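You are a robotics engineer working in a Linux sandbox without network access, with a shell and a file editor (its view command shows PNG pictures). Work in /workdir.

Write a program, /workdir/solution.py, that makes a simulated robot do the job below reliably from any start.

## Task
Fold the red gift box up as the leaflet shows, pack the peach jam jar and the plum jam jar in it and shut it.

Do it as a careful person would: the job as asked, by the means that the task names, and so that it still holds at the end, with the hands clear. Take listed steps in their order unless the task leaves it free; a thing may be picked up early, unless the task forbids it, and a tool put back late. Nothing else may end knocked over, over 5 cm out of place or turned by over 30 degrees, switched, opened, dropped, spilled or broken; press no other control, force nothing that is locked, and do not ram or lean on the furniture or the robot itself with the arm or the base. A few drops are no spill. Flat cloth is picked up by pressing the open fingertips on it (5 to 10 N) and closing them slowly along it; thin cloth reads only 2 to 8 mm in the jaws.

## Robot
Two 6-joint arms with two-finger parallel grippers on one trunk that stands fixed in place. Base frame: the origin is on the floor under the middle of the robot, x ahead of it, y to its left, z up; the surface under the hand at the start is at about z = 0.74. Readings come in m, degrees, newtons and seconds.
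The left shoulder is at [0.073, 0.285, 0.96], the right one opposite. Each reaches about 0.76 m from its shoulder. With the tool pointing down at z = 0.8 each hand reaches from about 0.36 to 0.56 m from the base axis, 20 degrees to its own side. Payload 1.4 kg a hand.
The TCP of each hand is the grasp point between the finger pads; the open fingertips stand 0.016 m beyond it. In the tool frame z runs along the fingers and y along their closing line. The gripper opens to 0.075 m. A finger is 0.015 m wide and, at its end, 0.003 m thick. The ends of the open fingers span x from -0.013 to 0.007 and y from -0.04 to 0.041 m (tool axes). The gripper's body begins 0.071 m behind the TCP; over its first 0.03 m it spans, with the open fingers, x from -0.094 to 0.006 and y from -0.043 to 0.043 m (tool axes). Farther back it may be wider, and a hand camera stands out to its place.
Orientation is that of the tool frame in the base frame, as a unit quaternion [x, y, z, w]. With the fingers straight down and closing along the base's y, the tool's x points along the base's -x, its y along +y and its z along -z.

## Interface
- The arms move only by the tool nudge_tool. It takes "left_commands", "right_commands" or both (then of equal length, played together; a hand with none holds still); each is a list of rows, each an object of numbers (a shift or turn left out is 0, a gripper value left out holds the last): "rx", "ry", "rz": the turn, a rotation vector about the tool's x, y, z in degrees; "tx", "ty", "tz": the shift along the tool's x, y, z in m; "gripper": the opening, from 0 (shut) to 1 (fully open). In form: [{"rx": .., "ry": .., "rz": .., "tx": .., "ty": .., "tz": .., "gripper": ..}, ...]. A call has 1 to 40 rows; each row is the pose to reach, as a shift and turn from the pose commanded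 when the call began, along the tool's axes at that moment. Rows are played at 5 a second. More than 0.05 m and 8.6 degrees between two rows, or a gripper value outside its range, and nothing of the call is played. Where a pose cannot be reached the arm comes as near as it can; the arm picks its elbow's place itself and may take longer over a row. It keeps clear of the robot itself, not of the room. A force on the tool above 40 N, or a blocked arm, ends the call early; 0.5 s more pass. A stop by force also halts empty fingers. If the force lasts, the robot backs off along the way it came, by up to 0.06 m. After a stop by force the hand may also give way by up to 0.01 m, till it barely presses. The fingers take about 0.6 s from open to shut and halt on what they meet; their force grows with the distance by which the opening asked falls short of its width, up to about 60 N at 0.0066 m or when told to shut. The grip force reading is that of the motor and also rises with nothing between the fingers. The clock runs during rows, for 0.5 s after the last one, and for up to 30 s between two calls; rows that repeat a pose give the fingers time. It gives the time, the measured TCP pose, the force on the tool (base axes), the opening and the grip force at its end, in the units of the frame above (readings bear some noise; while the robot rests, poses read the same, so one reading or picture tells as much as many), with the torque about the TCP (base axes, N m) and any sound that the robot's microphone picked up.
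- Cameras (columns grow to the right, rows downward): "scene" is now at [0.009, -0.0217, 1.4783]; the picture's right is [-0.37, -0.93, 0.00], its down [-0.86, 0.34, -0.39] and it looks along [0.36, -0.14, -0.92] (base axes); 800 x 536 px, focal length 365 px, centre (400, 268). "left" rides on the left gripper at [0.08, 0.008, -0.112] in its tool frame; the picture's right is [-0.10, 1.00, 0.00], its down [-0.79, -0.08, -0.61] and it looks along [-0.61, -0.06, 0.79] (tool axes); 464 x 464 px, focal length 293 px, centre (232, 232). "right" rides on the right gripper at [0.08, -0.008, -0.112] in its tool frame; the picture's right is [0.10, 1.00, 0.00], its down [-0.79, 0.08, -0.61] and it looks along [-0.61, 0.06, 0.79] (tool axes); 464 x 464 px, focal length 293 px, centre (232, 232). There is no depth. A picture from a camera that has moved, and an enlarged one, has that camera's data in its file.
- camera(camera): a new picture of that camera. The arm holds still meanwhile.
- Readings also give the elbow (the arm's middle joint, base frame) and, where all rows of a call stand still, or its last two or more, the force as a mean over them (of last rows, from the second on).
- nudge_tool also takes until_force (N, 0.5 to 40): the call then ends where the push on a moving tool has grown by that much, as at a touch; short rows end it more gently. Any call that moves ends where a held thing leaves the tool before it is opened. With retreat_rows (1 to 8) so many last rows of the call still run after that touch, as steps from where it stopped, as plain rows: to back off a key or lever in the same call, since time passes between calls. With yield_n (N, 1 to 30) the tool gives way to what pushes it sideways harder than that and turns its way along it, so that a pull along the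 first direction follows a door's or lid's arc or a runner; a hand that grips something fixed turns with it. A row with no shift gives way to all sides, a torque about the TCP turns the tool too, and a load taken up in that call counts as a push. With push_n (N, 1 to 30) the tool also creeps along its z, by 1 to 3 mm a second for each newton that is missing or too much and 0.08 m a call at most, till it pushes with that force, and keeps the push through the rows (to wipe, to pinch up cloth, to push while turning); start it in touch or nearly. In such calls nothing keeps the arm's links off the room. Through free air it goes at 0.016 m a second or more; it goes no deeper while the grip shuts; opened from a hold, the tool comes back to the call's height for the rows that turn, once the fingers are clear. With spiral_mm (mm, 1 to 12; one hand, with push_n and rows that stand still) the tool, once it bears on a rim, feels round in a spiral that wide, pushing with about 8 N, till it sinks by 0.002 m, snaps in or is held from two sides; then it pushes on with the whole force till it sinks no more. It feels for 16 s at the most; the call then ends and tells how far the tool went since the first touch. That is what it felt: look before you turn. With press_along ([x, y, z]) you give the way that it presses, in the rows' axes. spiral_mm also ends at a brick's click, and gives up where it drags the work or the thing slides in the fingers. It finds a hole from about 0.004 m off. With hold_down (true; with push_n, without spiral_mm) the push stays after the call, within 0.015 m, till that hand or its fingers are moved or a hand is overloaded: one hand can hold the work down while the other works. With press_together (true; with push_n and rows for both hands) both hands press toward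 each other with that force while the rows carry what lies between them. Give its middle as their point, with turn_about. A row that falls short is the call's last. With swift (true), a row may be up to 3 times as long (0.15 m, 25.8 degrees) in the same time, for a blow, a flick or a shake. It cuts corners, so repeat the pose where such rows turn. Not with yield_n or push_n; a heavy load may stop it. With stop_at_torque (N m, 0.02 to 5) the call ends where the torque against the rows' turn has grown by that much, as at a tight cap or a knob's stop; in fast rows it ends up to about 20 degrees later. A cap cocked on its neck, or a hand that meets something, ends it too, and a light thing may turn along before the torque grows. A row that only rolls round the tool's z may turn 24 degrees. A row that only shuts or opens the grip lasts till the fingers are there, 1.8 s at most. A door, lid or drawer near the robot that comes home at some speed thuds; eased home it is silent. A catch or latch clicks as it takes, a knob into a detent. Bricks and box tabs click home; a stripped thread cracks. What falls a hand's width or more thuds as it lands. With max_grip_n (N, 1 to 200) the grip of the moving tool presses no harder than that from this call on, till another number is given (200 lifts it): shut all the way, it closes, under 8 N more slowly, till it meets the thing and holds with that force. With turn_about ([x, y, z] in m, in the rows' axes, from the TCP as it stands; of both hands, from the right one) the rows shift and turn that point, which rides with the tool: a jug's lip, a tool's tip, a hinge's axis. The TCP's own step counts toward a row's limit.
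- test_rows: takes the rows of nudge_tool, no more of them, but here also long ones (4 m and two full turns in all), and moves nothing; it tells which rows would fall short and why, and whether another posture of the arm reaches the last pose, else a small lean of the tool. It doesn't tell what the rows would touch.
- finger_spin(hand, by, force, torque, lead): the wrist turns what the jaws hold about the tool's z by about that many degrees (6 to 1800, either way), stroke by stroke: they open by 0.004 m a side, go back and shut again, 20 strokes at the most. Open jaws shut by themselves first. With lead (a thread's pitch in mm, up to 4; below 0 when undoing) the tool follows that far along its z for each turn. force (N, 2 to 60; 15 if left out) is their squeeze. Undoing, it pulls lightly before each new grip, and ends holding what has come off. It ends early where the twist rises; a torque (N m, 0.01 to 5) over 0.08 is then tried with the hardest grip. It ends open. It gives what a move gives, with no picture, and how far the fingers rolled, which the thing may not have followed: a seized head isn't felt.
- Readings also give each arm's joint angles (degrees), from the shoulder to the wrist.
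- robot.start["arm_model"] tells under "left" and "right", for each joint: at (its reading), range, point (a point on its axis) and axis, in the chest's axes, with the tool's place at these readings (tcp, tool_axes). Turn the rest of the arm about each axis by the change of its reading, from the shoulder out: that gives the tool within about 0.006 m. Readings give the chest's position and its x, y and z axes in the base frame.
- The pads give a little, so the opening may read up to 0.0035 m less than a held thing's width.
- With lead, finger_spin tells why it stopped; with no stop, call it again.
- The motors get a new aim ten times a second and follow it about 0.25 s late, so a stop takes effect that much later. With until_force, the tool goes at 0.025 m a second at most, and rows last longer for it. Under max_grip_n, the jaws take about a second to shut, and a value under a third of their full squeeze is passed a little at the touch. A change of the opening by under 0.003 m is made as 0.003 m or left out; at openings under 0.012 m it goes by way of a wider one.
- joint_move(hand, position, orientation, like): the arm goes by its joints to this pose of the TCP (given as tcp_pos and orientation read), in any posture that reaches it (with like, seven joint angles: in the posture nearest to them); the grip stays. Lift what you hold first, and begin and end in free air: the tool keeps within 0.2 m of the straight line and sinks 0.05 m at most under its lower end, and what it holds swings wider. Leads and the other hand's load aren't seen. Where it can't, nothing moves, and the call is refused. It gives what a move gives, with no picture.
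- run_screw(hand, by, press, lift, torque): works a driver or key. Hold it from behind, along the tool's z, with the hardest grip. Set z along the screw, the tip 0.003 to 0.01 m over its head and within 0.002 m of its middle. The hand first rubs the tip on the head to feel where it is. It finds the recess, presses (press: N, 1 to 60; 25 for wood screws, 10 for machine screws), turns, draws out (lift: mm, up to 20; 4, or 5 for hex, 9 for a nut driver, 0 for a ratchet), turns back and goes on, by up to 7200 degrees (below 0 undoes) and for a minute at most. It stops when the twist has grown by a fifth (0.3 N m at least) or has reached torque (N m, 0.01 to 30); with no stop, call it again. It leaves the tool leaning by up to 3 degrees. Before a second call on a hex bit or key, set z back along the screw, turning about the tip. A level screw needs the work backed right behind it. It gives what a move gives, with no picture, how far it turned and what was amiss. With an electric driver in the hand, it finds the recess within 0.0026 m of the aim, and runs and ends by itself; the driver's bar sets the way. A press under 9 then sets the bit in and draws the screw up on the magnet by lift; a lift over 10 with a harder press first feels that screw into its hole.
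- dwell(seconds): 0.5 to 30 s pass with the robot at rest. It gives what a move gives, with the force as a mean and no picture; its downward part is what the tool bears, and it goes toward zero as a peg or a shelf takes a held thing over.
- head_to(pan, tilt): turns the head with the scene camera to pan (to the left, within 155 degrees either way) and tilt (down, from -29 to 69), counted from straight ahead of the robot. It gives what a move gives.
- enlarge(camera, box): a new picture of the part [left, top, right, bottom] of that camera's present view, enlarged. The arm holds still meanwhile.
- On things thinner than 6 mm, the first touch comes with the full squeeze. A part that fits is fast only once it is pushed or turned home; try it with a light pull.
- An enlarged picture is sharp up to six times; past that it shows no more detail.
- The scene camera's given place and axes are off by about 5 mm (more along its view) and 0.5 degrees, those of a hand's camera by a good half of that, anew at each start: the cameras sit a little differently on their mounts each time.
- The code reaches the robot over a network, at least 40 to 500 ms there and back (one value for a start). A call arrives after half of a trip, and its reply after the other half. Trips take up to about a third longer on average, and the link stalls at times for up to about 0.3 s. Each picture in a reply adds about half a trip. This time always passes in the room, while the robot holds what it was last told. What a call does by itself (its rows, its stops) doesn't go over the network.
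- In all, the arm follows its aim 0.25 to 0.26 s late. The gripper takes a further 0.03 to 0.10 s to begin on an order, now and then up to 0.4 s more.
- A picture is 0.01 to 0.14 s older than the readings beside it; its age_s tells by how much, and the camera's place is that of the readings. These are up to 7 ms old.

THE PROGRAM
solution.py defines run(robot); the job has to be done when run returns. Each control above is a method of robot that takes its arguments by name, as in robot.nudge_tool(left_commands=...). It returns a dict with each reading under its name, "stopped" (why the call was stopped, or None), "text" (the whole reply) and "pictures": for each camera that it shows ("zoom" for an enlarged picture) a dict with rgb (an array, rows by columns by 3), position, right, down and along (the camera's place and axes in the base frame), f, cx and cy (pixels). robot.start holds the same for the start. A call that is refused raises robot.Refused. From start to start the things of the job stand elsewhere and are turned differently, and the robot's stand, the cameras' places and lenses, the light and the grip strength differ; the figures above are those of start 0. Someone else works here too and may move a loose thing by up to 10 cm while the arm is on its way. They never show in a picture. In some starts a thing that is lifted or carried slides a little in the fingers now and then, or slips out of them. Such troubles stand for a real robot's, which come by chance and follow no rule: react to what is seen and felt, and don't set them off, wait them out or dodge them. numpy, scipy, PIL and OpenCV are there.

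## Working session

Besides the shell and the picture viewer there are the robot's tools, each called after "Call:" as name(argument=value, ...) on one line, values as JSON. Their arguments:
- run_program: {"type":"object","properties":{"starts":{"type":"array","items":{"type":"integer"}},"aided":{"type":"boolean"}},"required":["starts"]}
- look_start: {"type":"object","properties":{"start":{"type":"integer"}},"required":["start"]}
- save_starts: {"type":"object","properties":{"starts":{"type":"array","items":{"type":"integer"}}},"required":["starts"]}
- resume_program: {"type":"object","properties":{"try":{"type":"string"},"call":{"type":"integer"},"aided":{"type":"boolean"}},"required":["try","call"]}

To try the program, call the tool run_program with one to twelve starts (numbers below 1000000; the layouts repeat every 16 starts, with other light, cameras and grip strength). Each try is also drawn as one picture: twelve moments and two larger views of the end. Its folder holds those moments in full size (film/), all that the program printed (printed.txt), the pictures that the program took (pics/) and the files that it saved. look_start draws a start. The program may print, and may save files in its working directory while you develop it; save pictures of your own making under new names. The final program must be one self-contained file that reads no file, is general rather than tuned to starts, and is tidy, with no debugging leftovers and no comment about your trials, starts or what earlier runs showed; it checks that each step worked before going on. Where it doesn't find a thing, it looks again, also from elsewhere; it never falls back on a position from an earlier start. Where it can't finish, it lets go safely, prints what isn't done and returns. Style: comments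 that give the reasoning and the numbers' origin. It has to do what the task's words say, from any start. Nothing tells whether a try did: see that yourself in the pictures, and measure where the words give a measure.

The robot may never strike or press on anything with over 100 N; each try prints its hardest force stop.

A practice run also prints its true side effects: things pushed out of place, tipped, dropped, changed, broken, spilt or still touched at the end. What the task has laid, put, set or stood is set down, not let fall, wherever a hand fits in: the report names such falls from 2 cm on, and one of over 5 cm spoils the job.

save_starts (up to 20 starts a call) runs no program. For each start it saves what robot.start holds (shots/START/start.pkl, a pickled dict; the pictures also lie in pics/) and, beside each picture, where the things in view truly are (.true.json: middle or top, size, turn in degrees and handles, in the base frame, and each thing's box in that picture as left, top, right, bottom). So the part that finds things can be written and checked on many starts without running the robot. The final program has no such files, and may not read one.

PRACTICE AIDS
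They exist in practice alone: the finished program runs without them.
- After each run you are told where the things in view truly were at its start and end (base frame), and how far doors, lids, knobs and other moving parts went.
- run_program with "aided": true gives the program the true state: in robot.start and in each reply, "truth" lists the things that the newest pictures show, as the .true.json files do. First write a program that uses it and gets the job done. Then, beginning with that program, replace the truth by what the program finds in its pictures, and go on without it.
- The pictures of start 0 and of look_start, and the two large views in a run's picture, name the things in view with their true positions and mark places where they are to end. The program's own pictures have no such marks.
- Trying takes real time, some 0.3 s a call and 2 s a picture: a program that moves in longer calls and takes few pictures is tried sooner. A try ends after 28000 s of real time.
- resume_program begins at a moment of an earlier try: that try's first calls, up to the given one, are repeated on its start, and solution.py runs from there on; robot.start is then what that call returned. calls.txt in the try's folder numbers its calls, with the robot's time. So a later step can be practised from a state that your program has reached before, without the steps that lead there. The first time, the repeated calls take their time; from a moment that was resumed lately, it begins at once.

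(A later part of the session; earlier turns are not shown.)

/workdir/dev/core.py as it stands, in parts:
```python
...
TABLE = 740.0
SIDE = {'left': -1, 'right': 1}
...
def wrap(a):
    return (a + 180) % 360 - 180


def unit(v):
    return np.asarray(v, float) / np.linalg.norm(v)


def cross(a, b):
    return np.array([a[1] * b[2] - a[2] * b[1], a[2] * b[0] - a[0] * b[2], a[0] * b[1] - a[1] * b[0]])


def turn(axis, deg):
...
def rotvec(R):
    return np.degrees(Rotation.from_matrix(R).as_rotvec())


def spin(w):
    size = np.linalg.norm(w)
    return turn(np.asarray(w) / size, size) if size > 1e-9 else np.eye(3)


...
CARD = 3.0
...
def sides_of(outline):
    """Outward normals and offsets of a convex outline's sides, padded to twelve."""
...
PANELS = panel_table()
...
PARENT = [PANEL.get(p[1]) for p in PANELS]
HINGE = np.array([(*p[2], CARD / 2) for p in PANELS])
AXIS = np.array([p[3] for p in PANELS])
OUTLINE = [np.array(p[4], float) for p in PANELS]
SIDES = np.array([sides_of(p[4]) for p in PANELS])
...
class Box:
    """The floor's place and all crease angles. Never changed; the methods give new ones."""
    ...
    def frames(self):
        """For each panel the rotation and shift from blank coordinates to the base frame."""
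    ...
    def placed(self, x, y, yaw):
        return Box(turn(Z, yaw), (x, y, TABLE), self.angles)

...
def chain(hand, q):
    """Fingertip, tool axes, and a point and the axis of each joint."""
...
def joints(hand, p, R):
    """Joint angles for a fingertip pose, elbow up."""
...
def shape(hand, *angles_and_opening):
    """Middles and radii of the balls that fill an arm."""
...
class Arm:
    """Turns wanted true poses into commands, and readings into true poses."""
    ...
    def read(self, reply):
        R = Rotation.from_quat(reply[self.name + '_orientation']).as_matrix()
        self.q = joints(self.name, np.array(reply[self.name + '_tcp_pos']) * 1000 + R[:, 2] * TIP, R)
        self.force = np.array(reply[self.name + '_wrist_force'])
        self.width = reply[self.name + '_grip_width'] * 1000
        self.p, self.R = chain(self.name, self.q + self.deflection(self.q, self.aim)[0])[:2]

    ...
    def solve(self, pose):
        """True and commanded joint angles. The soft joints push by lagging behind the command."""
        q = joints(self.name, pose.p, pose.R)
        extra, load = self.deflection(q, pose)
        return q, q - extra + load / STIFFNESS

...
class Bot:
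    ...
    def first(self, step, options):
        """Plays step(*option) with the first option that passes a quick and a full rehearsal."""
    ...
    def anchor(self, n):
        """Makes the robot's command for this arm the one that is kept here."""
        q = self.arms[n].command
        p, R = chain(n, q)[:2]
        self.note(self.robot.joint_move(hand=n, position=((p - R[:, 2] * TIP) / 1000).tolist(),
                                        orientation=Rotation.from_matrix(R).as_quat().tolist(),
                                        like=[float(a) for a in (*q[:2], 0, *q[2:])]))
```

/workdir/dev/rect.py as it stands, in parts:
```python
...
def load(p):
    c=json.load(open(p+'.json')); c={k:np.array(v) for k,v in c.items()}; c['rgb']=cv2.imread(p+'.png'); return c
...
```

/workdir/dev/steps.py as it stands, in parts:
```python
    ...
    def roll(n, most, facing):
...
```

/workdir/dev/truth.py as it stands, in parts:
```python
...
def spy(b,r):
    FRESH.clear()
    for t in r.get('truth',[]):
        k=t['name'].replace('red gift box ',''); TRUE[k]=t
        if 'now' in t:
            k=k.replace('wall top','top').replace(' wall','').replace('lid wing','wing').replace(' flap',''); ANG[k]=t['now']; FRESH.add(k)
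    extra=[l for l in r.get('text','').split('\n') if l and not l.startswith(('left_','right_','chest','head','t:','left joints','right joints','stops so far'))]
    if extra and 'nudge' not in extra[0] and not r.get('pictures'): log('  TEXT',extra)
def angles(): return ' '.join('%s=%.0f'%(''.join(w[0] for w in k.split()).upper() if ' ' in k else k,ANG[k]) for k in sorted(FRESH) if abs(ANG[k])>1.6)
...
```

```bash
cd /workdir && cat > dev/sight.py <<'E'


# ---------------------------------------------------------------- seeing the box
# The box is found by its silhouette first. Then the model's edges are drawn onto the places where
# the picture's red ends, against the wood or against the brown cut edge of the card.

RED = 0.32       # (R - G) / (R + G): the wood has under 0.2, the card over 0.45
NEAREST = 170    # the robot's plate hides the table up to this x
CELL = 4.0       # of the top view
PLAN = np.dstack([*np.mgrid[0:960:CELL, -680:680:CELL], np.full((240, 340), TABLE + CARD)])
CARRIES = np.eye(len(PANELS), dtype=bool)
for _i in range(1, len(PANELS)):
    CARRIES[:, _i] |= CARRIES[:, PARENT[_i]]


def beyond(uv):
    """How far points, given for each panel, lie outside its outline."""
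    return (uv @ SIDES[..., :2].transpose(0, 2, 1) - SIDES[:, None, :, 2]).max(2)


def edge_samples():
    """Points along all outlines and the tabs' slots: panel, place, direction, outward normal, is cut."""
    slots = [np.array([(84.2, 18), (88.6, 18), (88.6, 41), (84.2, 41)]) * (s, k) for s in (1, -1) for k in (1, -1)]
    rows = []
    for i, outline, sign in [(i, o, 1) for i, o in enumerate(OUTLINE)] + [(0, s, -1) for s in slots]:
        joined = [j for j in range(len(PANELS)) if PARENT[i] == j or PARENT[j] == i]
        for a, b, side in zip(outline, np.roll(outline, -1, 0), sides_of(outline)):
            count = int(np.linalg.norm(b - a) / 5)
            for p in a + (b - a) * (np.arange(count)[:, None] + 0.5) / count:
                cut = beyond(p[None, None] + side[:2] * sign * 0.8)[joined].min() > 0
                if PANELS[i][0] != 'front' or abs(p[0]) > 13:   # not at the thumb notch
                    rows.append((i, *p, CARD / 2, *unit(b - a), 0, *side[:2] * sign, 0, cut))
    rows = np.array(rows)
    return rows[:, 0].astype(int), rows[:, 1:4], rows[:, 4:7], rows[:, 7:10], rows[:, 10] > 0


EDGE_PANEL, EDGE_POINT, EDGE_ALONG, EDGE_OUT, EDGE_CUT = edge_samples()


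def given_frame(picture):
    axes = np.c_[picture['right'], picture['down'], picture['along']]
    return Rotation.from_matrix(axes).as_matrix(), np.array(picture['position']) * 1000


class View:
    """A picture, its camera's axes and place, and the part that the arms' balls leave free."""

    def __init__(self, picture, R, eye, balls=()):
        self.R, self.eye = R, eye
        self.f, self.middle = picture['f'], np.array([picture['cx'], picture['cy']]) - 0.5
        self.rgb = cv2.GaussianBlur(np.array(picture['rgb'], np.float32), (0, 0), 0.7)
        r, g, _ = self.rgb.transpose(2, 0, 1)
        self.red = (r - g) / (r + g + 12)
        self.free = np.pad(np.ones(np.subtract(r.shape, 6), np.float32), 3)
        for middles, radii in balls:
            for px, z, c, radius in zip(*self.project(middles), middles, radii + 9):
                if z > radius and np.abs(px).max() < 9999:
                    size = self.f * radius * np.linalg.norm(c - eye) / z ** 2
                    cv2.circle(self.free, (int(px[0]), int(px[1])), int(size), 0, -1)

    def project(self, points):
        q = (points - self.eye) @ self.R
        return q[..., :2] / np.maximum(q[..., 2:], 1e-3) * self.f + self.middle, q[..., 2]

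    def ray(self, px):
        return np.concatenate([(px - self.middle) / self.f, np.ones((*px.shape[:-1], 1))], -1) @ self.R.T

    def sample(self, image, px):
        px = np.clip(px, -9, 9999).astype(np.float32)
        return cv2.remap(image, px[..., 0], px[..., 1], cv2.INTER_LINEAR) if px.size else px[..., 0]

    def reach(self, box, points):
        """The share of the way to each point after which the line of sight meets the box."""
        R, t = box.frames()
        eye, ray = (self.eye - t[:, None]) @ R, (points - self.eye) @ R
        share = (CARD * (eye[..., 2] > CARD / 2) - eye[..., 2]) / (ray[..., 2] + 1e-9)
        inside = beyond(eye[..., :2] + share[..., None] * ray[..., :2]) < 0
        return np.where(inside & (share > 0), share, np.inf).min(0)

    def edges(self, box, panels=None):
        """The edges that should show: panel, point, pixel, outward normal in the picture, depth."""
        i = np.flatnonzero(panels[EDGE_PANEL]) if panels is not None else np.arange(len(EDGE_PANEL))
        R, t = (a[EDGE_PANEL[i]] for a in box.frames())
        p, along, out = ((R @ a[i, :, None])[..., 0] for a in (EDGE_POINT, EDGE_ALONG, EDGE_OUT))
        sight = self.eye - p - t
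        sight /= np.linalg.norm(sight, axis=1)[:, None]
        facing = (sight * R[..., 2]).sum(1)
        p = p + t + R[..., 2] * np.sign(facing)[:, None] * CARD / 2
        px, z = self.project(p)
        n = (self.project(p + along)[0] - px)[:, ::-1] * (1, -1)
        n *= (np.sign(((self.project(p + out)[0] - px) * n).sum(1)) / (np.linalg.norm(n, axis=1) + 1e-9))[:, None]
        cut = EDGE_CUT[i] & ((sight * out).sum(1) * CARD * self.f > 1.2 * z)
        ok = (z > 40) & (p[:, 0] > NEAREST) & (np.abs(facing) > 0.1) & (self.sample(self.free, px[None])[0] > 0.9)
        ok[ok] = self.reach(box, (p - out)[ok]) > 1 - 2 / z[ok]
        ok[ok] = cut[ok] | np.isinf(self.reach(box, self.eye + self.ray(px[ok] + n[ok] * 3)))
        return EDGE_PANEL[i][ok], p[ok], px[ok], n[ok], z[ok]

    def offsets(self, px, n, reach):
        """How far along each normal the red ends, at the nearest such place; nan where it doesn't."""
        k = np.arange(-reach - 2, reach + 3)
        red = self.sample(self.red, px[:, None] + n[:, None] * k[:, None])
        drop = red[:, :-2] - red[:, 2:]
        before, peak, after = drop[:, :-2], drop[:, 1:-1], drop[:, 2:]
        found = (peak >= before) & (peak > after) & (peak > 0.06) & (red[:, :-4] > RED - 0.04)
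        place = k[2:-2] + np.clip((before - after) / np.minimum(before - 2 * peak + after, -1e-6), -1, 1) / 2
        place = np.where(found, place + 0.25, np.inf)   # the brighter wood eats into the red
        best = np.take_along_axis(place, np.abs(place).argmin(1)[:, None], 1)[:, 0]
        return np.where(np.isfinite(best), best, np.nan)

    def plan(self, image):
        """An image of this view laid onto the table, and where that is seen at a steep angle."""
        px, z = self.project(PLAN)
        steep = np.linalg.norm(PLAN - self.eye, axis=2) < 2.6 * (self.eye[2] - TABLE)
        return self.sample(image, px), (self.sample(self.free, px) > 0.9) & (z > 40) & steep & (PLAN[..., 0] > NEAREST)

    def silhouette(self, box, corner, shape):
        """The box as it shows in a top view of this size, whose first cell lies at corner."""
        image = np.zeros(shape, np.float32)
        corners = box.corners()
        shadow = self.eye + (corners - self.eye) * ((TABLE - self.eye[2]) / (corners[:, 2:] - self.eye[2]))
        cells = np.round((shadow - corner)[:, 1::-1] / CELL * 16).astype(np.int32)
        for part in np.split(cells, np.cumsum([len(o) for o in OUTLINE])[:-1]):
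            cv2.fillConvexPoly(image, part, 1, shift=4)
        return image

    def evidence(self):
        red, seen = self.plan(self.red)
        return (np.clip((red - RED) / 0.08, -1, 1) * seen).astype(np.float32)

    def search(self, box, far, yaws):
        """The box shifted by up to far and turned so that its silhouette covers the most red."""
        evidence, best = self.evidence(), (-np.inf, box)
        for yaw in yaws:
            trial = box.placed(*box.t[:2], box.yaw + yaw)
            score = cv2.filter2D(evidence, -1, self.silhouette(trial, box.t - 90 * CELL, (181, 181)),
                                 borderType=cv2.BORDER_CONSTANT)
            away = np.linalg.norm((PLAN - box.t)[..., :2], axis=2) / far
            score = np.where(away < 1, score - 30 * (away ** 2 + (yaw / max(yaws)) ** 2), -np.inf)
            if score.max() > best[0]:
                best = score.max(), trial.placed(*PLAN.reshape(-1, 3)[score.argmax(), :2], trial.yaw)
        return best[1]


def fit(views, prior, spread, reaches=(12, 8, 5, 3, 2, 2)):
    """The box that suits the views' edges best, its information matrix, and the share of edges found.

    spread is how far it may lie from the prior: shift, turn and crease angles.
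    """
    box, x, stiff = prior, np.zeros(len(spread)), np.diag(1 / np.square(spread))
    for reach in reaches:
        R, t = box.frames()
        axes, hinges = (R @ AXIS[..., None])[..., 0], (R @ HINGE[..., None])[..., 0] + t
        H, g, found = stiff, -stiff @ x, []
        for view in views:
            panel, p, px, n, z = view.edges(box)
            d = view.offsets(px, n, reach)
            found += list(np.abs(d) < 1.5)
            pull = (np.c_[n * view.f, ((view.middle - px) * n).sum(1)] / z[:, None]) @ view.R.T
            bend = (np.cross(p[:, None] - hinges, pull[:, None]) * axes).sum(2) * CARRIES[:, panel].T
            J = np.c_[pull, np.radians(np.cross(p - box.t, pull)), np.radians(bend[:, 1:])]
            noise = max(0.8, reach / 3)
            weight = np.nan_to_num(1 / (noise ** 2 + d ** 2) / (1 + (d / noise / 3) ** 2)) / 4
            H, g = H + J.T @ (J * weight[:, None]), g + J.T @ (weight * np.nan_to_num(d))
        x = x + np.linalg.solve(H, g)
        box = Box(spin(x[3:6]) @ prior.R, prior.t + x[:3], prior.angles + np.r_[0, x[6:]])
    return box, H, np.mean(found) if found else 0.0
E
cat > dev/vis.py <<'E'
import pickle,sys,os,json,time,numpy as np,cv2
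np.set_printoptions(precision=1,suppress=True,linewidth=200)
exec(compile(open('/workdir/dev/core.py').read(),'/workdir/dev/core.py','exec')); exec(compile(open('/workdir/dev/sight.py').read(),'/workdir/dev/sight.py','exec'))
def draw(v,box,scale=1,text=''):
    im=cv2.resize((v.rgb*(.6+.4*v.free[...,None])).astype('u1'),None,fx=scale,fy=scale,interpolation=cv2.INTER_CUBIC); i,P,px,n,z=v.edges(box)
    for p,d in zip(px,v.offsets(px,n,2)): cv2.circle(im,tuple(np.round(((p+.5)*scale-.5)*16).astype(int).tolist()),18,(0,255,0) if abs(d)<1.5 else (0,120,255),-1,shift=4)
    cv2.putText(im,text,(4,16),0,.5,(255,255,0),1); return im[...,::-1]
def sheet(ims,cols,w):
    ims=[cv2.resize(i,(w,int(i.shape[0]*w/i.shape[1])),interpolation=cv2.INTER_AREA) for i in ims]; h=max(i.shape[0] for i in ims)
    ims=[np.pad(i,((0,h-i.shape[0]),(0,0),(0,0))) for i in ims]; ims+=[ims[0]*0]*(-len(ims)%cols)
    cv2.imwrite('/workdir/pics/m.png',np.vstack([np.hstack(ims[k:k+cols]) for k in range(0,len(ims),cols)]))
def balls_of(r):
    arms=[Arm(n,r) for n in SIDE]; return [shape(a.name,*a.q,a.width) for a in arms]
def true_box(things):
    t=[t for t in things if t['name']=='red gift box'][0]; return Box(turn(Z,t['yaw']),(t['centre'][0]*1000,t['centre'][1]*1000,TABLE))
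E
cat > /tmp/a.py <<'E'
exec(open('/workdir/dev/vis.py').read())
print(len(EDGE_PANEL)); ims=[]
for i in range(16):
    st=pickle.load(open(f'/workdir/shots/{i}/start.pkl','rb')); T=true_box(json.load(open(f'/workdir/shots/{i}/pics/000_scene.true.json'))['things'])
    t0=time.time(); pic=st['pictures']['scene']; v=View(pic,*given_frame(pic),balls_of(st)); t1=time.time()
    b=v.search(Box(np.eye(3),(400,0,TABLE)),400,range(-180,180,6)); t2=time.time()
    f,H,q=fit([v],b,[30,30,.01,.01,.01,5]+[.01]*16,(4,3,2,2)); t3=time.time()
    ev=v.plan(v.red); s=v.silhouette(f,PLAN[0,0],PLAN.shape[:2])>0; 
    print(i,b.t-T.t,round(wrap(b.yaw-T.yaw)),f.t-T.t,round(wrap(f.yaw-T.yaw),1),round(q,2),np.array([t1-t0,t2-t1,t3-t2])*1000,np.percentile(ev[0][ev[1]&s],[10,50,90])*100,np.percentile(ev[0][ev[1]&~s],[50,90])*100)
    ims.append(draw(v,f))
sheet(ims[:4],2,800)
E
export OMP_NUM_THREADS=1; python3 /tmp/a.py
```

```text
1144
0 [-3.  0.  0.] 1 [-2.6 -2.8  0. ] 1.0 0.93 [ 13.7 436.9  15. ] [30.  38.4 40.5] [ 8.  12.4]
1 [-3. -2.  0.] 1 [-3.8 -1.5  0. ] -0.3 0.99 [  5.  454.6  17.7] [33.6 36.6 38.6] [8.  9.7]
2 [4. 3. 0.] -2 [ 4.7 -0.7  0. ] 0.2 0.99 [  7.4 444.5  18.1] [38.7 42.8 45.1] [13.6 16. ]
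3 [ 1. -6.  0.] 1 [ 1.4 -4.  -0. ] 0.6 0.88 [  8.1 445.4  14.9] [33.6 40.9 44. ] [11.2 15.6]
4 [ 3. -2.  0.] 0 [-0.3 -5.8 -0. ] -0.1 0.95 [  4.7 438.2  16.8] [31.4 37.2 39.3] [ 8.5 13.8]
5 [15.  0.  0.] -1 [14.2 -6.5  0. ] -0.0 0.95 [  5.4 445.6  15.2] [31.1 37.3 39.5] [7.5 9.8]
6 [-9. -6.  0.] 1 [-5.6 -3.9 -0. ] -0.3 0.98 [  4.7 438.2  21.1] [32.7 38.4 40.5] [ 9. 12.]
7 [-10.  -2.   0.] 2 [-6.3 -4.   0. ] 0.2 0.94 [  7.3 440.1  16.1] [32.7 39.1 41.6] [10.6 13. ]
8 [ 2. -6.  0.] 1 [-1.1 -8.1 -0. ] 0.5 0.96 [  4.8 433.6  15.4] [33.5 39.8 42.2] [10.6 12.6]
9 [-11.   4.   0.] -4 [-3.   5.9 -0. ] -0.3 0.82 [  5.  433.   14.3] [19.5 37.3 40.5] [ 8.1 14.8]
10 [3. 2. 0.] 0 [3.3 1.2 0. ] -0.3 0.99 [  5.6 434.5  18.2] [33.7 37.9 40. ] [ 8.9 10.8]
11 [-7. 16.  0.] -3 [-8.1 10.3 -0. ] -0.5 0.99 [  7.6 435.5  18.1] [34.8 38.7 40.6] [10.1 16.4]
12 [0. 9. 0.] -3 [-0.5  5.3 -0. ] -0.1 0.95 [  4.7 438.3  15.6] [33.  40.  42.3] [10.4 12.1]
13 [11.  1.  0.] -1 [ 7.6 -3.8  0. ] -0.8 0.98 [  5.7 460.4  21.6] [33.2 37.2 39.2] [7.4 9.5]
14 [2. 6. 0.] -2 [-1.6  6.1 -0. ] 0.1 0.97 [  6.6 429.7  21. ] [33.1 38.7 40.8] [ 9.6 11.4]
15 [-5.  3.  0.] 1 [-7.7  1.4  0. ] -0.0 0.87 [  7.6 444.2  14.4] [33.9 39.2 41.3] [10.4 13.7]
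```

View /workdir/pics/m.png

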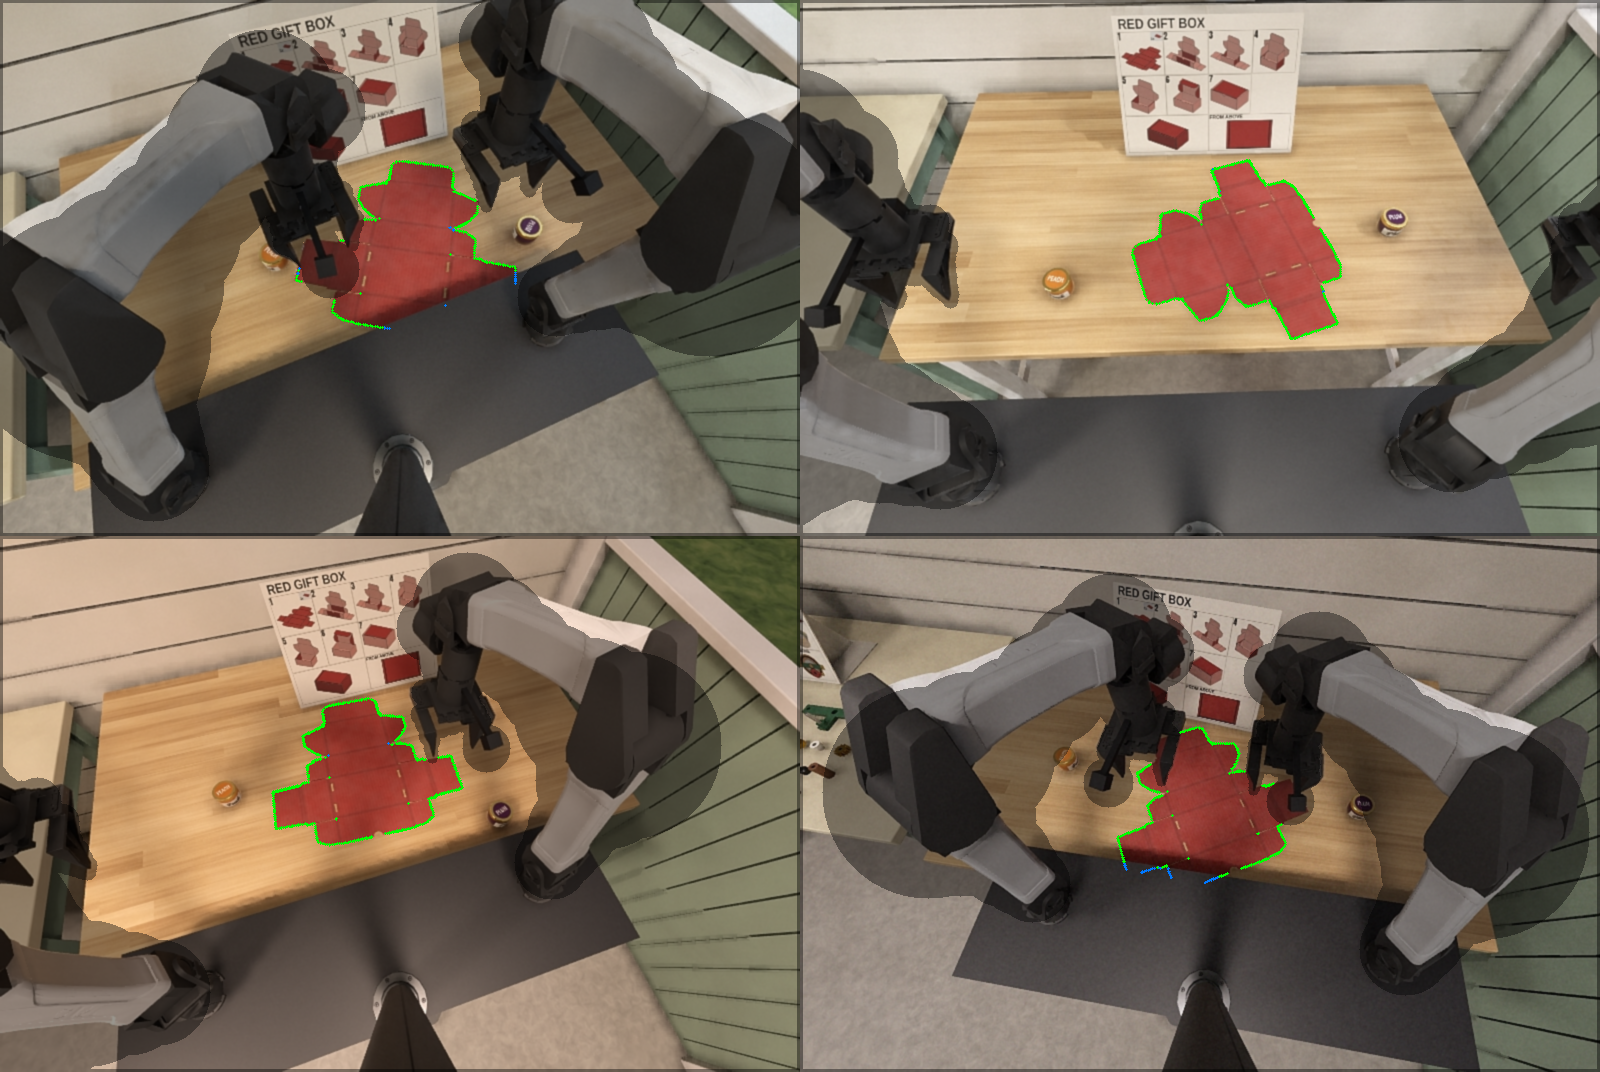

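```bash
cd /workdir && sed -i 's/^RED = 0.32 .*/RED = 0.25       # (R - G) \/ (R + G): the wood has under 0.17, the card over 0.32/; s/^NEAREST = 170 /NEAREST = 190 /; s/red\[:, :-4\] > RED - 0.04/red[:, :-4] > RED/' dev/sight.py && cat > /tmp/a.py <<'E'
exec(open('/workdir/dev/vis.py').read())
out={}
def load(st):
    if st in(2,13,10):
        D,T=pickle.load(open(f'/workdir/runs/009_start{st}/data.pkl','rb')); return [d[:3] for d in D],true_box(T.values())
    D=pickle.load(open(f'/workdir/runs/058_start{st}/data.pkl','rb'))
    for c,p,r in D: p['rgb']=cv2.imdecode(p['rgb'],1)
    return D,true_box(D[0][2]['truth'])
for st in (1,6,12,2,13,10):
    D,T=load(st); ims=[]; out[st]=(T.R,T.t,[])
    for cam,pic,r in D:
        v=View(pic,*given_frame(pic),balls_of(r)); t0=time.time()
        b=v.search(T,70,range(-9,10,3))
        f,H,q=fit([v],b,[20,20,15,4,4,4]+[.01]*16,(25,18,12,8,5,3,2,2)); n=len(v.edges(f)[0])
        H=np.linalg.inv(np.linalg.inv(H)[:6,:6])
        if st==6: print(cam,b.t-T.t,round(wrap(b.yaw-T.yaw)),f.t-T.t,rotvec(f.R@T.R.T),round(q,2),n,np.sqrt(np.diag(np.linalg.inv(H)))*10,round(time.time()-t0,2))
        out[st][2].append((cam,Arm(cam,r).q if cam in SIDE else None,v.R,v.eye,f.R,f.t,H,q,n))
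        if cam in SIDE: ims.append(draw(v,f,text='%.2f %d'%(q,n)))
    print(st,np.sort([o[7] for o in out[st][2]])*100)
    if st==6: sheet(ims[:20],5,320)
pickle.dump(out,open('/tmp/pnp.pkl','wb'))
E
export OMP_NUM_THREADS=1; python3 /tmp/a.py
```

```text
Traceback (most recent call last):
  File "/tmp/a.py", line 12, in <module>
    v=View(pic,*given_frame(pic),balls_of(r)); t0=time.time()
                                 ~~~~~~~~^^^
  File "<string>", line 13, in balls_of
  File "/workdir/dev/core.py", line 289, in __init__
    self.aim = Pose(np.zeros(3), np.eye(3), reply[name + '_grip_width'] * 1000)
                                            ~~~~~^^^^^^^^^^^^^^^^^^^^^^
KeyError: 'left_grip_width'
```

View /workdir/pics/m.png

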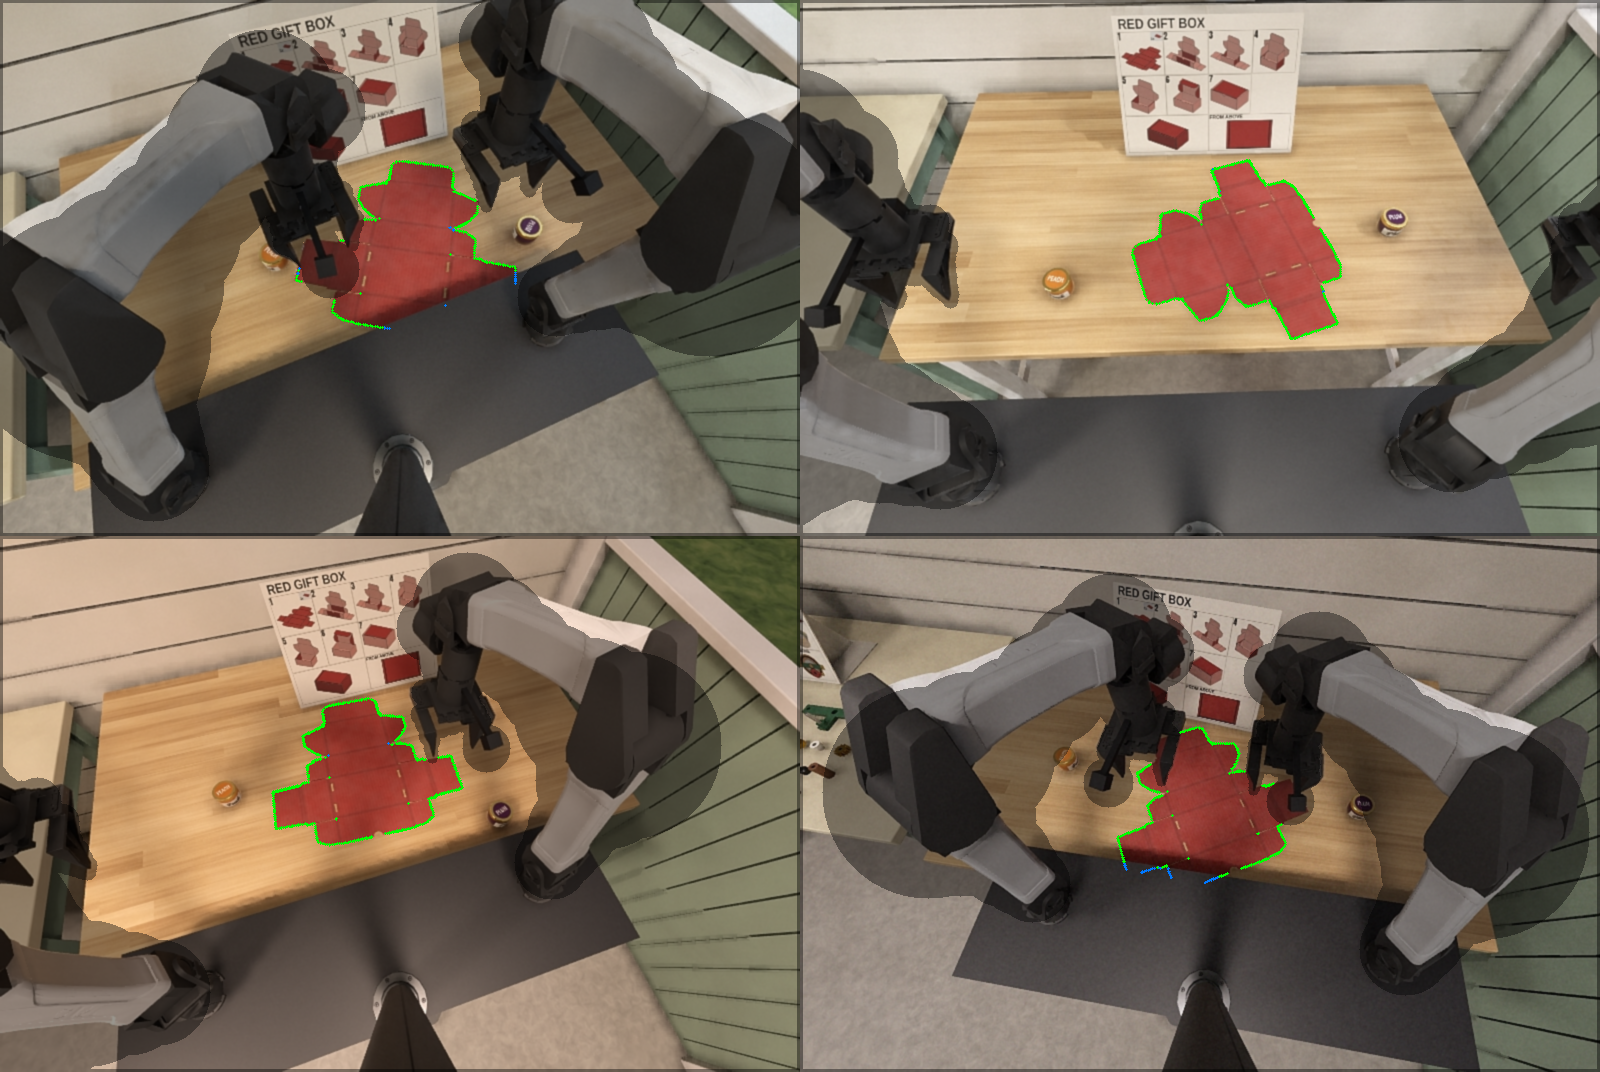

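```bash
cd /workdir && cat > /tmp/b.py <<'E'
exec(open('/workdir/dev/vis.py').read())
np.set_printoptions(precision=4)
D=pickle.load(open(f'/workdir/runs/058_start6/data.pkl','rb'))
for k in (0,1,2,-2): print(D[k][0],list(D[k][2]),{a:b for a,b in D[k][1].items() if a!='rgb'})
for i in (0,1,6):
  st=pickle.load(open(f'/workdir/shots/{i}/start.pkl','rb'))
  for n in SIDE:
    a=Arm(n,st); p,R=chain(n,a.q)[:2]; Rc,e=given_frame(st['pictures'][n]); print(i,n,R.T@(e-p),rotvec(R.T@Rc), st[n+'_orientation'])
E
python3 /tmp/b.py
```

```text
scene ['stopped', 'taken', 'truth'] {'position': array([0.0225, 0.    , 1.4865]), 'right': array([ 0.0007, -1.    ,  0.    ]), 'down': array([-0.8659, -0.0006, -0.5002]), 'along': array([ 0.5002,  0.0003, -0.8659]), 'f': 351.0, 'cx': 400.0, 'cy': 268.0, 'age_s': 0.034}
zoom ['stopped', '2.36 times; it has an f, cx and cy of its own', 'truth'] {'position': array([0.0225, 0.    , 1.4865]), 'right': array([ 0.0007, -1.    ,  0.    ]), 'down': array([-0.8659, -0.0006, -0.5002]), 'along': array([ 0.5002,  0.0003, -0.8659]), 'f': 828.9, 'cx': 416.5, 'cy': 224.3, 'age_s': 0.036}
left ['stopped', 'taken', 'truth'] {'position': array([0.3788, 0.2833, 0.9545]), 'right': array([ 0.9156,  0.0977, -0.3899]), 'down': array([ 0.3993, -0.1096,  0.9103]), 'along': array([ 0.0462, -0.9892, -0.1393]), 'f': 292.8, 'cx': 232.0, 'cy': 232.0, 'age_s': 0.032}
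right ['stopped', 'taken', 'truth'] {'position': array([ 0.3104, -0.0173,  0.9778]), 'right': array([0.2097, 0.8502, 0.4828]), 'down': array([ 0.7603, -0.4523,  0.4663]), 'along': array([ 0.6148,  0.2693, -0.7413]), 'f': 292.8, 'cx': 232.0, 'cy': 232.0, 'age_s': 0.025}
0 left [  80.8478    7.6922 -127.619 ] [-28.4388 -31.2652  91.7433] [0.001, 1.0, -0.002, 0.003]
0 right [  80.8553   -7.5297 -127.7702] [-30.5476 -27.7687  81.0785] [-0.002, 1.0, 0.002, -0.001]
1 left [  80.2871    7.321  -127.4096] [-28.4467 -31.3923  91.8502] [-0.001, 1.0, 0.007, 0.0]
1 right [  80.5078   -8.6021 -127.645 ] [-30.5924 -27.7011  81.1082] [0.001, 1.0, -0.006, -0.001]
6 left [  79.8383    7.3725 -127.2873] [-28.5417 -31.4404  91.6287] [0.001, 1.0, -0.003, -0.001]
6 right [  79.8706   -8.284  -127.6972] [-30.6305 -27.7544  80.9631] [0.002, 1.0, -0.007, 0.0]
```

```bash
cd /workdir && cat > /tmp/a.py <<'E'
exec(open('/workdir/dev/vis.py').read())
out={}
def load(st):
    if st in(2,13,10):
        D,T=pickle.load(open(f'/workdir/runs/009_start{st}/data.pkl','rb')); return [d[:3] for d in D],true_box(T.values())
    D=pickle.load(open(f'/workdir/runs/058_start{st}/data.pkl','rb'))
    for c,p,r in D: p['rgb']=cv2.imdecode(p['rgb'],1)
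    return D,true_box(D[0][2]['truth'])
for st in (1,6,12,2,13,10):
    D,T=load(st); ims=[]; out[st]=(T.R,T.t,[]); S=pickle.load(open(f'/workdir/shots/{st}/start.pkl','rb')); M={}
    for n in SIDE:
        p,R=chain(n,Arm(n,S).q)[:2]; Rc,e=given_frame(S['pictures'][n]); M[n]=(R.T@Rc,R.T@(e-p))
    for cam,pic,r in D:
        Rc,e=given_frame(pic); q0=None; balls=[]
        if cam in SIDE:
            R=Rc@M[cam][0].T; q0=joints(cam,e-R@M[cam][1],R); balls=[shape(cam,*q0,0 if st in(1,6,12) else 75)]
        v=View(pic,Rc,e,balls); t0=time.time()
        b=v.search(T,70,range(-9,10,3))
        f,H,q=fit([v],b,[20,20,15,4,4,4]+[.01]*16,(25,18,12,8,5,3,2,2)); n=len(v.edges(f)[0])
        H=np.linalg.inv(np.linalg.inv(H)[:6,:6])
        if st==6: print(cam,b.t-T.t,round(wrap(b.yaw-T.yaw)),f.t-T.t,rotvec(f.R@T.R.T),round(q,2),n,np.sqrt(np.diag(np.linalg.inv(H)))*10,round(time.time()-t0,2))
        out[st][2].append((cam,q0,v.R,v.eye,f.R,f.t,H,q,n))
        if cam in SIDE: ims.append(draw(v,f,text='%.2f %d'%(q,n)))
    print(st,(np.sort([o[7] for o in out[st][2]])*100).astype(int))
    if st==6: sheet(ims[:20],5,320)
pickle.dump(out,open('/tmp/pnp.pkl','wb'))
E
export OMP_NUM_THREADS=1; python3 /tmp/a.py
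```

```text
1 [38 41 44 55 57 57 58 60 61 63 65 65 66 69 69 71 71 72 75 76 79 80 81 82 82 83 84 85 85 85 86 87 87 88 90 97 98 99 99]
scene [-5. -2.  0.] 0 [-4.8 -3.6 -2.1] [ 0.3 -0.4 -0.2] 1.0 297 [ 7.3  3.8 17.3  3.3  4.   1.3] 0.09
zoom [-5. -2.  0.] 0 [-5.7 -3.9 -0.7] [ 0.4 -0.5 -0.2] 0.96 319 [3.2 1.6 7.6 1.5 1.8 0.6] 0.09
left [ 19. -34.   0.] -3 [  7.9 -10.5   7.8] [-2.6 -1.2  0.6] 0.91 138 [12.4 15.2 12.   2.1  3.1  3.9] 0.08
left [ 19. -46.   0.] -3 [  5.6 -15.3  11.2] [-2.8 -1.3  0.2] 0.89 192 [8.2 7.  8.7 1.9 2.2 2.4] 0.08
left [ 19. -54.   0.] -6 [  3.3 -18.3   9.1] [-3.2 -0.7 -0.7] 0.96 141 [12.4  9.  14.8  3.   2.9  3.1] 0.08
left [  7. -26.   0.] 0 [  3.9 -16.9  11. ] [-3.3 -1.3  0.6] 0.86 174 [3.9 4.9 6.4 2.3 2.1 1.6] 0.08
left [ -9. -22.   0.] 0 [ -8.4 -18.7   0.2] [-1.8  0.   0.6] 0.92 38 [ 9.   9.7 69.  30.8 24.3  4.8] 0.07
left [-25. -30.   0.] 3 [-11.1 -20.7  -1.1] [-3.4  0.6  0.6] 0.97 152 [ 6.2  2.4 11.4  2.9  2.7  1.2] 0.07
left [ -1. -26.   0.] 3 [ -1.2 -22.    4.6] [-3.6 -0.5  0.6] 0.94 167 [2.7 2.  3.5 1.8 1.8 0.8] 0.08
left [ 19. -38.   0.] 6 [  1.9 -19.8   7.4] [-3.2 -1.1  0.4] 0.94 181 [7.3 7.1 5.3 1.4 2.  2.1] 0.08
left [ 19. -58.   0.] 6 [  0.6 -23.8   8.9] [-3.4 -1.3 -0.1] 0.97 155 [ 8.1 10.3 10.3  1.9  3.1  2.9] 0.08
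left [ 19. -18.   0.] 3 [11.2 -7.8  4.1] [-2.  -2.9  0.6] 0.92 131 [ 6.8  6.7 27.   4.2 10.3  2.6] 0.08
left [  3. -22.   0.] 0 [ -2.5 -18.8   2.1] [-3.2 -0.3  0.8] 0.93 134 [2.8 3.  6.1 2.1 3.1 1.1] 0.08
left [  7. -26.   0.] 3 [ -1.3 -20.1   5.2] [-3.3 -0.9  0.3] 0.94 158 [4.1 5.6 6.  1.8 2.  1.7] 0.08
left [ 11. -22.   0.] 3 [ -2.4 -18.9   8.7] [-3.2 -0.7  0.5] 0.9 166 [4.3 5.5 7.  1.6 2.4 1.4] 0.08
left [ 19. -22.   0.] 0 [ -1.6 -15.1   5. ] [-3.3 -1.   0.6] 0.96 147 [4.4 1.8 6.5 1.7 1.2 1. ] 0.08
left [  7. -18.   0.] 3 [  5.9 -12.3   4.4] [-2.5 -1.6  0.5] 0.89 108 [11.4  8.8  9.1  5.8  3.7  3.5] 0.08
left [ -5. -38.   0.] 6 [ -5.6 -21.4   3.1] [-3.4  0.1  0.6] 0.97 158 [12.  12.7  7.9  2.4  3.5  4.3] 0.07
left [ 23. -58.   0.] -3 [  0.8 -19.   15.9] [-3.1 -1.6 -0. ] 0.93 148 [11.1 22.3 17.3  2.7  3.2  4.2] 0.08
left [ 23. -22.   0.] -3 [ -1.3 -16.6  18. ] [-2.9 -1.4 -0.2] 0.82 213 [4.3 6.7 6.9 1.9 2.1 2.3] 0.08
right [-13.  10.   0.] 0 [-12.4   0.2   7. ] [1.1 0.7 1.4] 0.86 205 [ 7.  12.   7.4  2.2  1.8  3.9] 0.09
right [-21. -18.   0.] 0 [-11.8 -12.7  -1. ] [-0.1  1.7  2.4] 0.83 183 [ 8.9 17.4 12.5  2.7  2.4  2.9] 0.08
right [-13. -10.   0.] 0 [ -6.3 -13.3   3.8] [0.3 1.9 2.3] 0.82 186 [4.2 7.6 6.8 2.4 1.9 2.1] 0.08
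right [-9. -6.  0.] 0 [ -7.7 -10.    5.9] [-0.3  2.7  1.4] 0.76 154 [3.3 2.4 5.5 1.9 2.8 1.3] 0.08
right [ -5. -10.   0.] 0 [ -1.7 -13.5   3.1] [-2.4  2.1  1.3] 0.87 68 [ 6.7  7.1 17.9 10.3  8.7  2.7] 0.07
right [  7. -18.   0.] -3 [-4.4 -9.5 -5. ] [-0.9  2.6  1.9] 0.87 90 [ 8.4 14.8 24.2  7.5  4.6  1.9] 0.07
right [-25. -14.   0.] 0 [-13.4 -12.  -12.8] [-1.6  2.4  1.6] 0.97 169 [ 6.1  3.8 11.5  2.3  2.7  1.3] 0.07
right [-41. -38.   0.] 3 [-11.5 -12.7 -12.5] [-1.8  1.7  2.2] 0.89 211 [7.1 7.2 7.5 1.8 1.4 1. ] 0.08
right [ -9. -10.   0.] 0 [-9.9 -7.3 -2.7] [-0.  2.  2.] 0.87 149 [4.3 3.5 3.9 2.1 1.2 1. ] 0.08
right [-25. -22.   0.] 3 [-12.5  -8.6  -3. ] [-0.1  1.5  2.3] 0.94 177 [8.4 7.8 6.6 2.4 2.4 3.5] 0.08
right [-33. -30.   0.] 3 [-13.1 -10.7  -8.9] [-0.8  1.2  2. ] 0.95 117 [17.   9.6 16.8  3.7  3.7  5.1] 0.07
right [-53. -30.   0.] 3 [-17.6 -10.3 -17. ] [-2.   1.8  2.1] 0.94 155 [15.1 10.7 13.3  2.9  4.2  5. ] 0.08
right [-29. -18.   0.] 3 [-8.  -9.5 -0.9] [-0.5  2.3  2.4] 0.85 112 [4.6 6.5 7.1 4.  2.3 1.7] 0.07
right [-17.  -6.   0.] 3 [-15.3  -9.7   0.4] [-0.8  3.2  1.5] 0.95 121 [ 5.7  2.1 17.7  4.1  2.3  1.3] 0.07
right [-25. -18.   0.] 3 [-11.7 -11.6  -2.9] [-1.7  2.6  1.6] 0.91 78 [ 8.8  3.  26.9  4.1  4.9  1.7] 0.07
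right [-13.  -6.   0.] 0 [-7.2 -9.4  4.6] [-0.4  2.9  1.6] 0.8 107 [4.1 3.  3.9 4.8 2.1 1. ] 0.07
right [-5.  2.  0.] 0 [-8.3 -6.6  8.5] [1.  1.3 1.8] 0.91 140 [3.5 7.1 8.7 1.9 3.1 1.8] 0.07
right [-9.  2.  0.] 0 [-9.  -3.9  6.1] [0.9 1.3 1.6] 0.94 87 [ 7.4  8.7 18.9  6.4  2.8  2. ] 0.07
scene [-9. -2.  0.] 0 [-5.  -3.6 -2.1] [ 0.3 -0.4 -0.2] 1.0 297 [ 7.3  3.8 17.3  3.3  4.   1.3] 0.09
6 [ 75  80  81  82  83  84  85  85  86  86  86  88  89  89  90  90  91  91  92  92  93  93  93  93  93  94  94  94  94  95  95  96  96  96  96  97  97 100 100]
12 [ 71  83  83  85  86  86  88  88  88  89  90  90  90  91  91  92  92  92  93  93  93  93  94  94  94  94  95  95  96  96  97  97  97  98  98  98 100 100 100]
2 [72 77 78 80 81 84 84 85 85 86 86 86 86 87 87 88 88 88 89 90 90 90 90 90 90 91 91 91 91 92 92 92 93 93 93 93 93 93 94 95 95 95 96 96 96 97 97 98 98 99]
13 [75 76 76 76 77 78 78 79 80 80 80 80 81 82 82 82 82 83 84 85 85 86 86 87 87 87 88 88 89 89 89 89 89 89 90 90 91 92 92 92 93 94 94 94 94 94 94 96 96 99]
10 [73 76 81 83 85 87 88 88 88 88 89 89 90 90 90 90 90 90 91 91 91 91 91 91 92 92 92 92 93 93 93 93 93 93 93 94 94 94 94 95 95 95 95 95 95 95 96 98 99 99]
```

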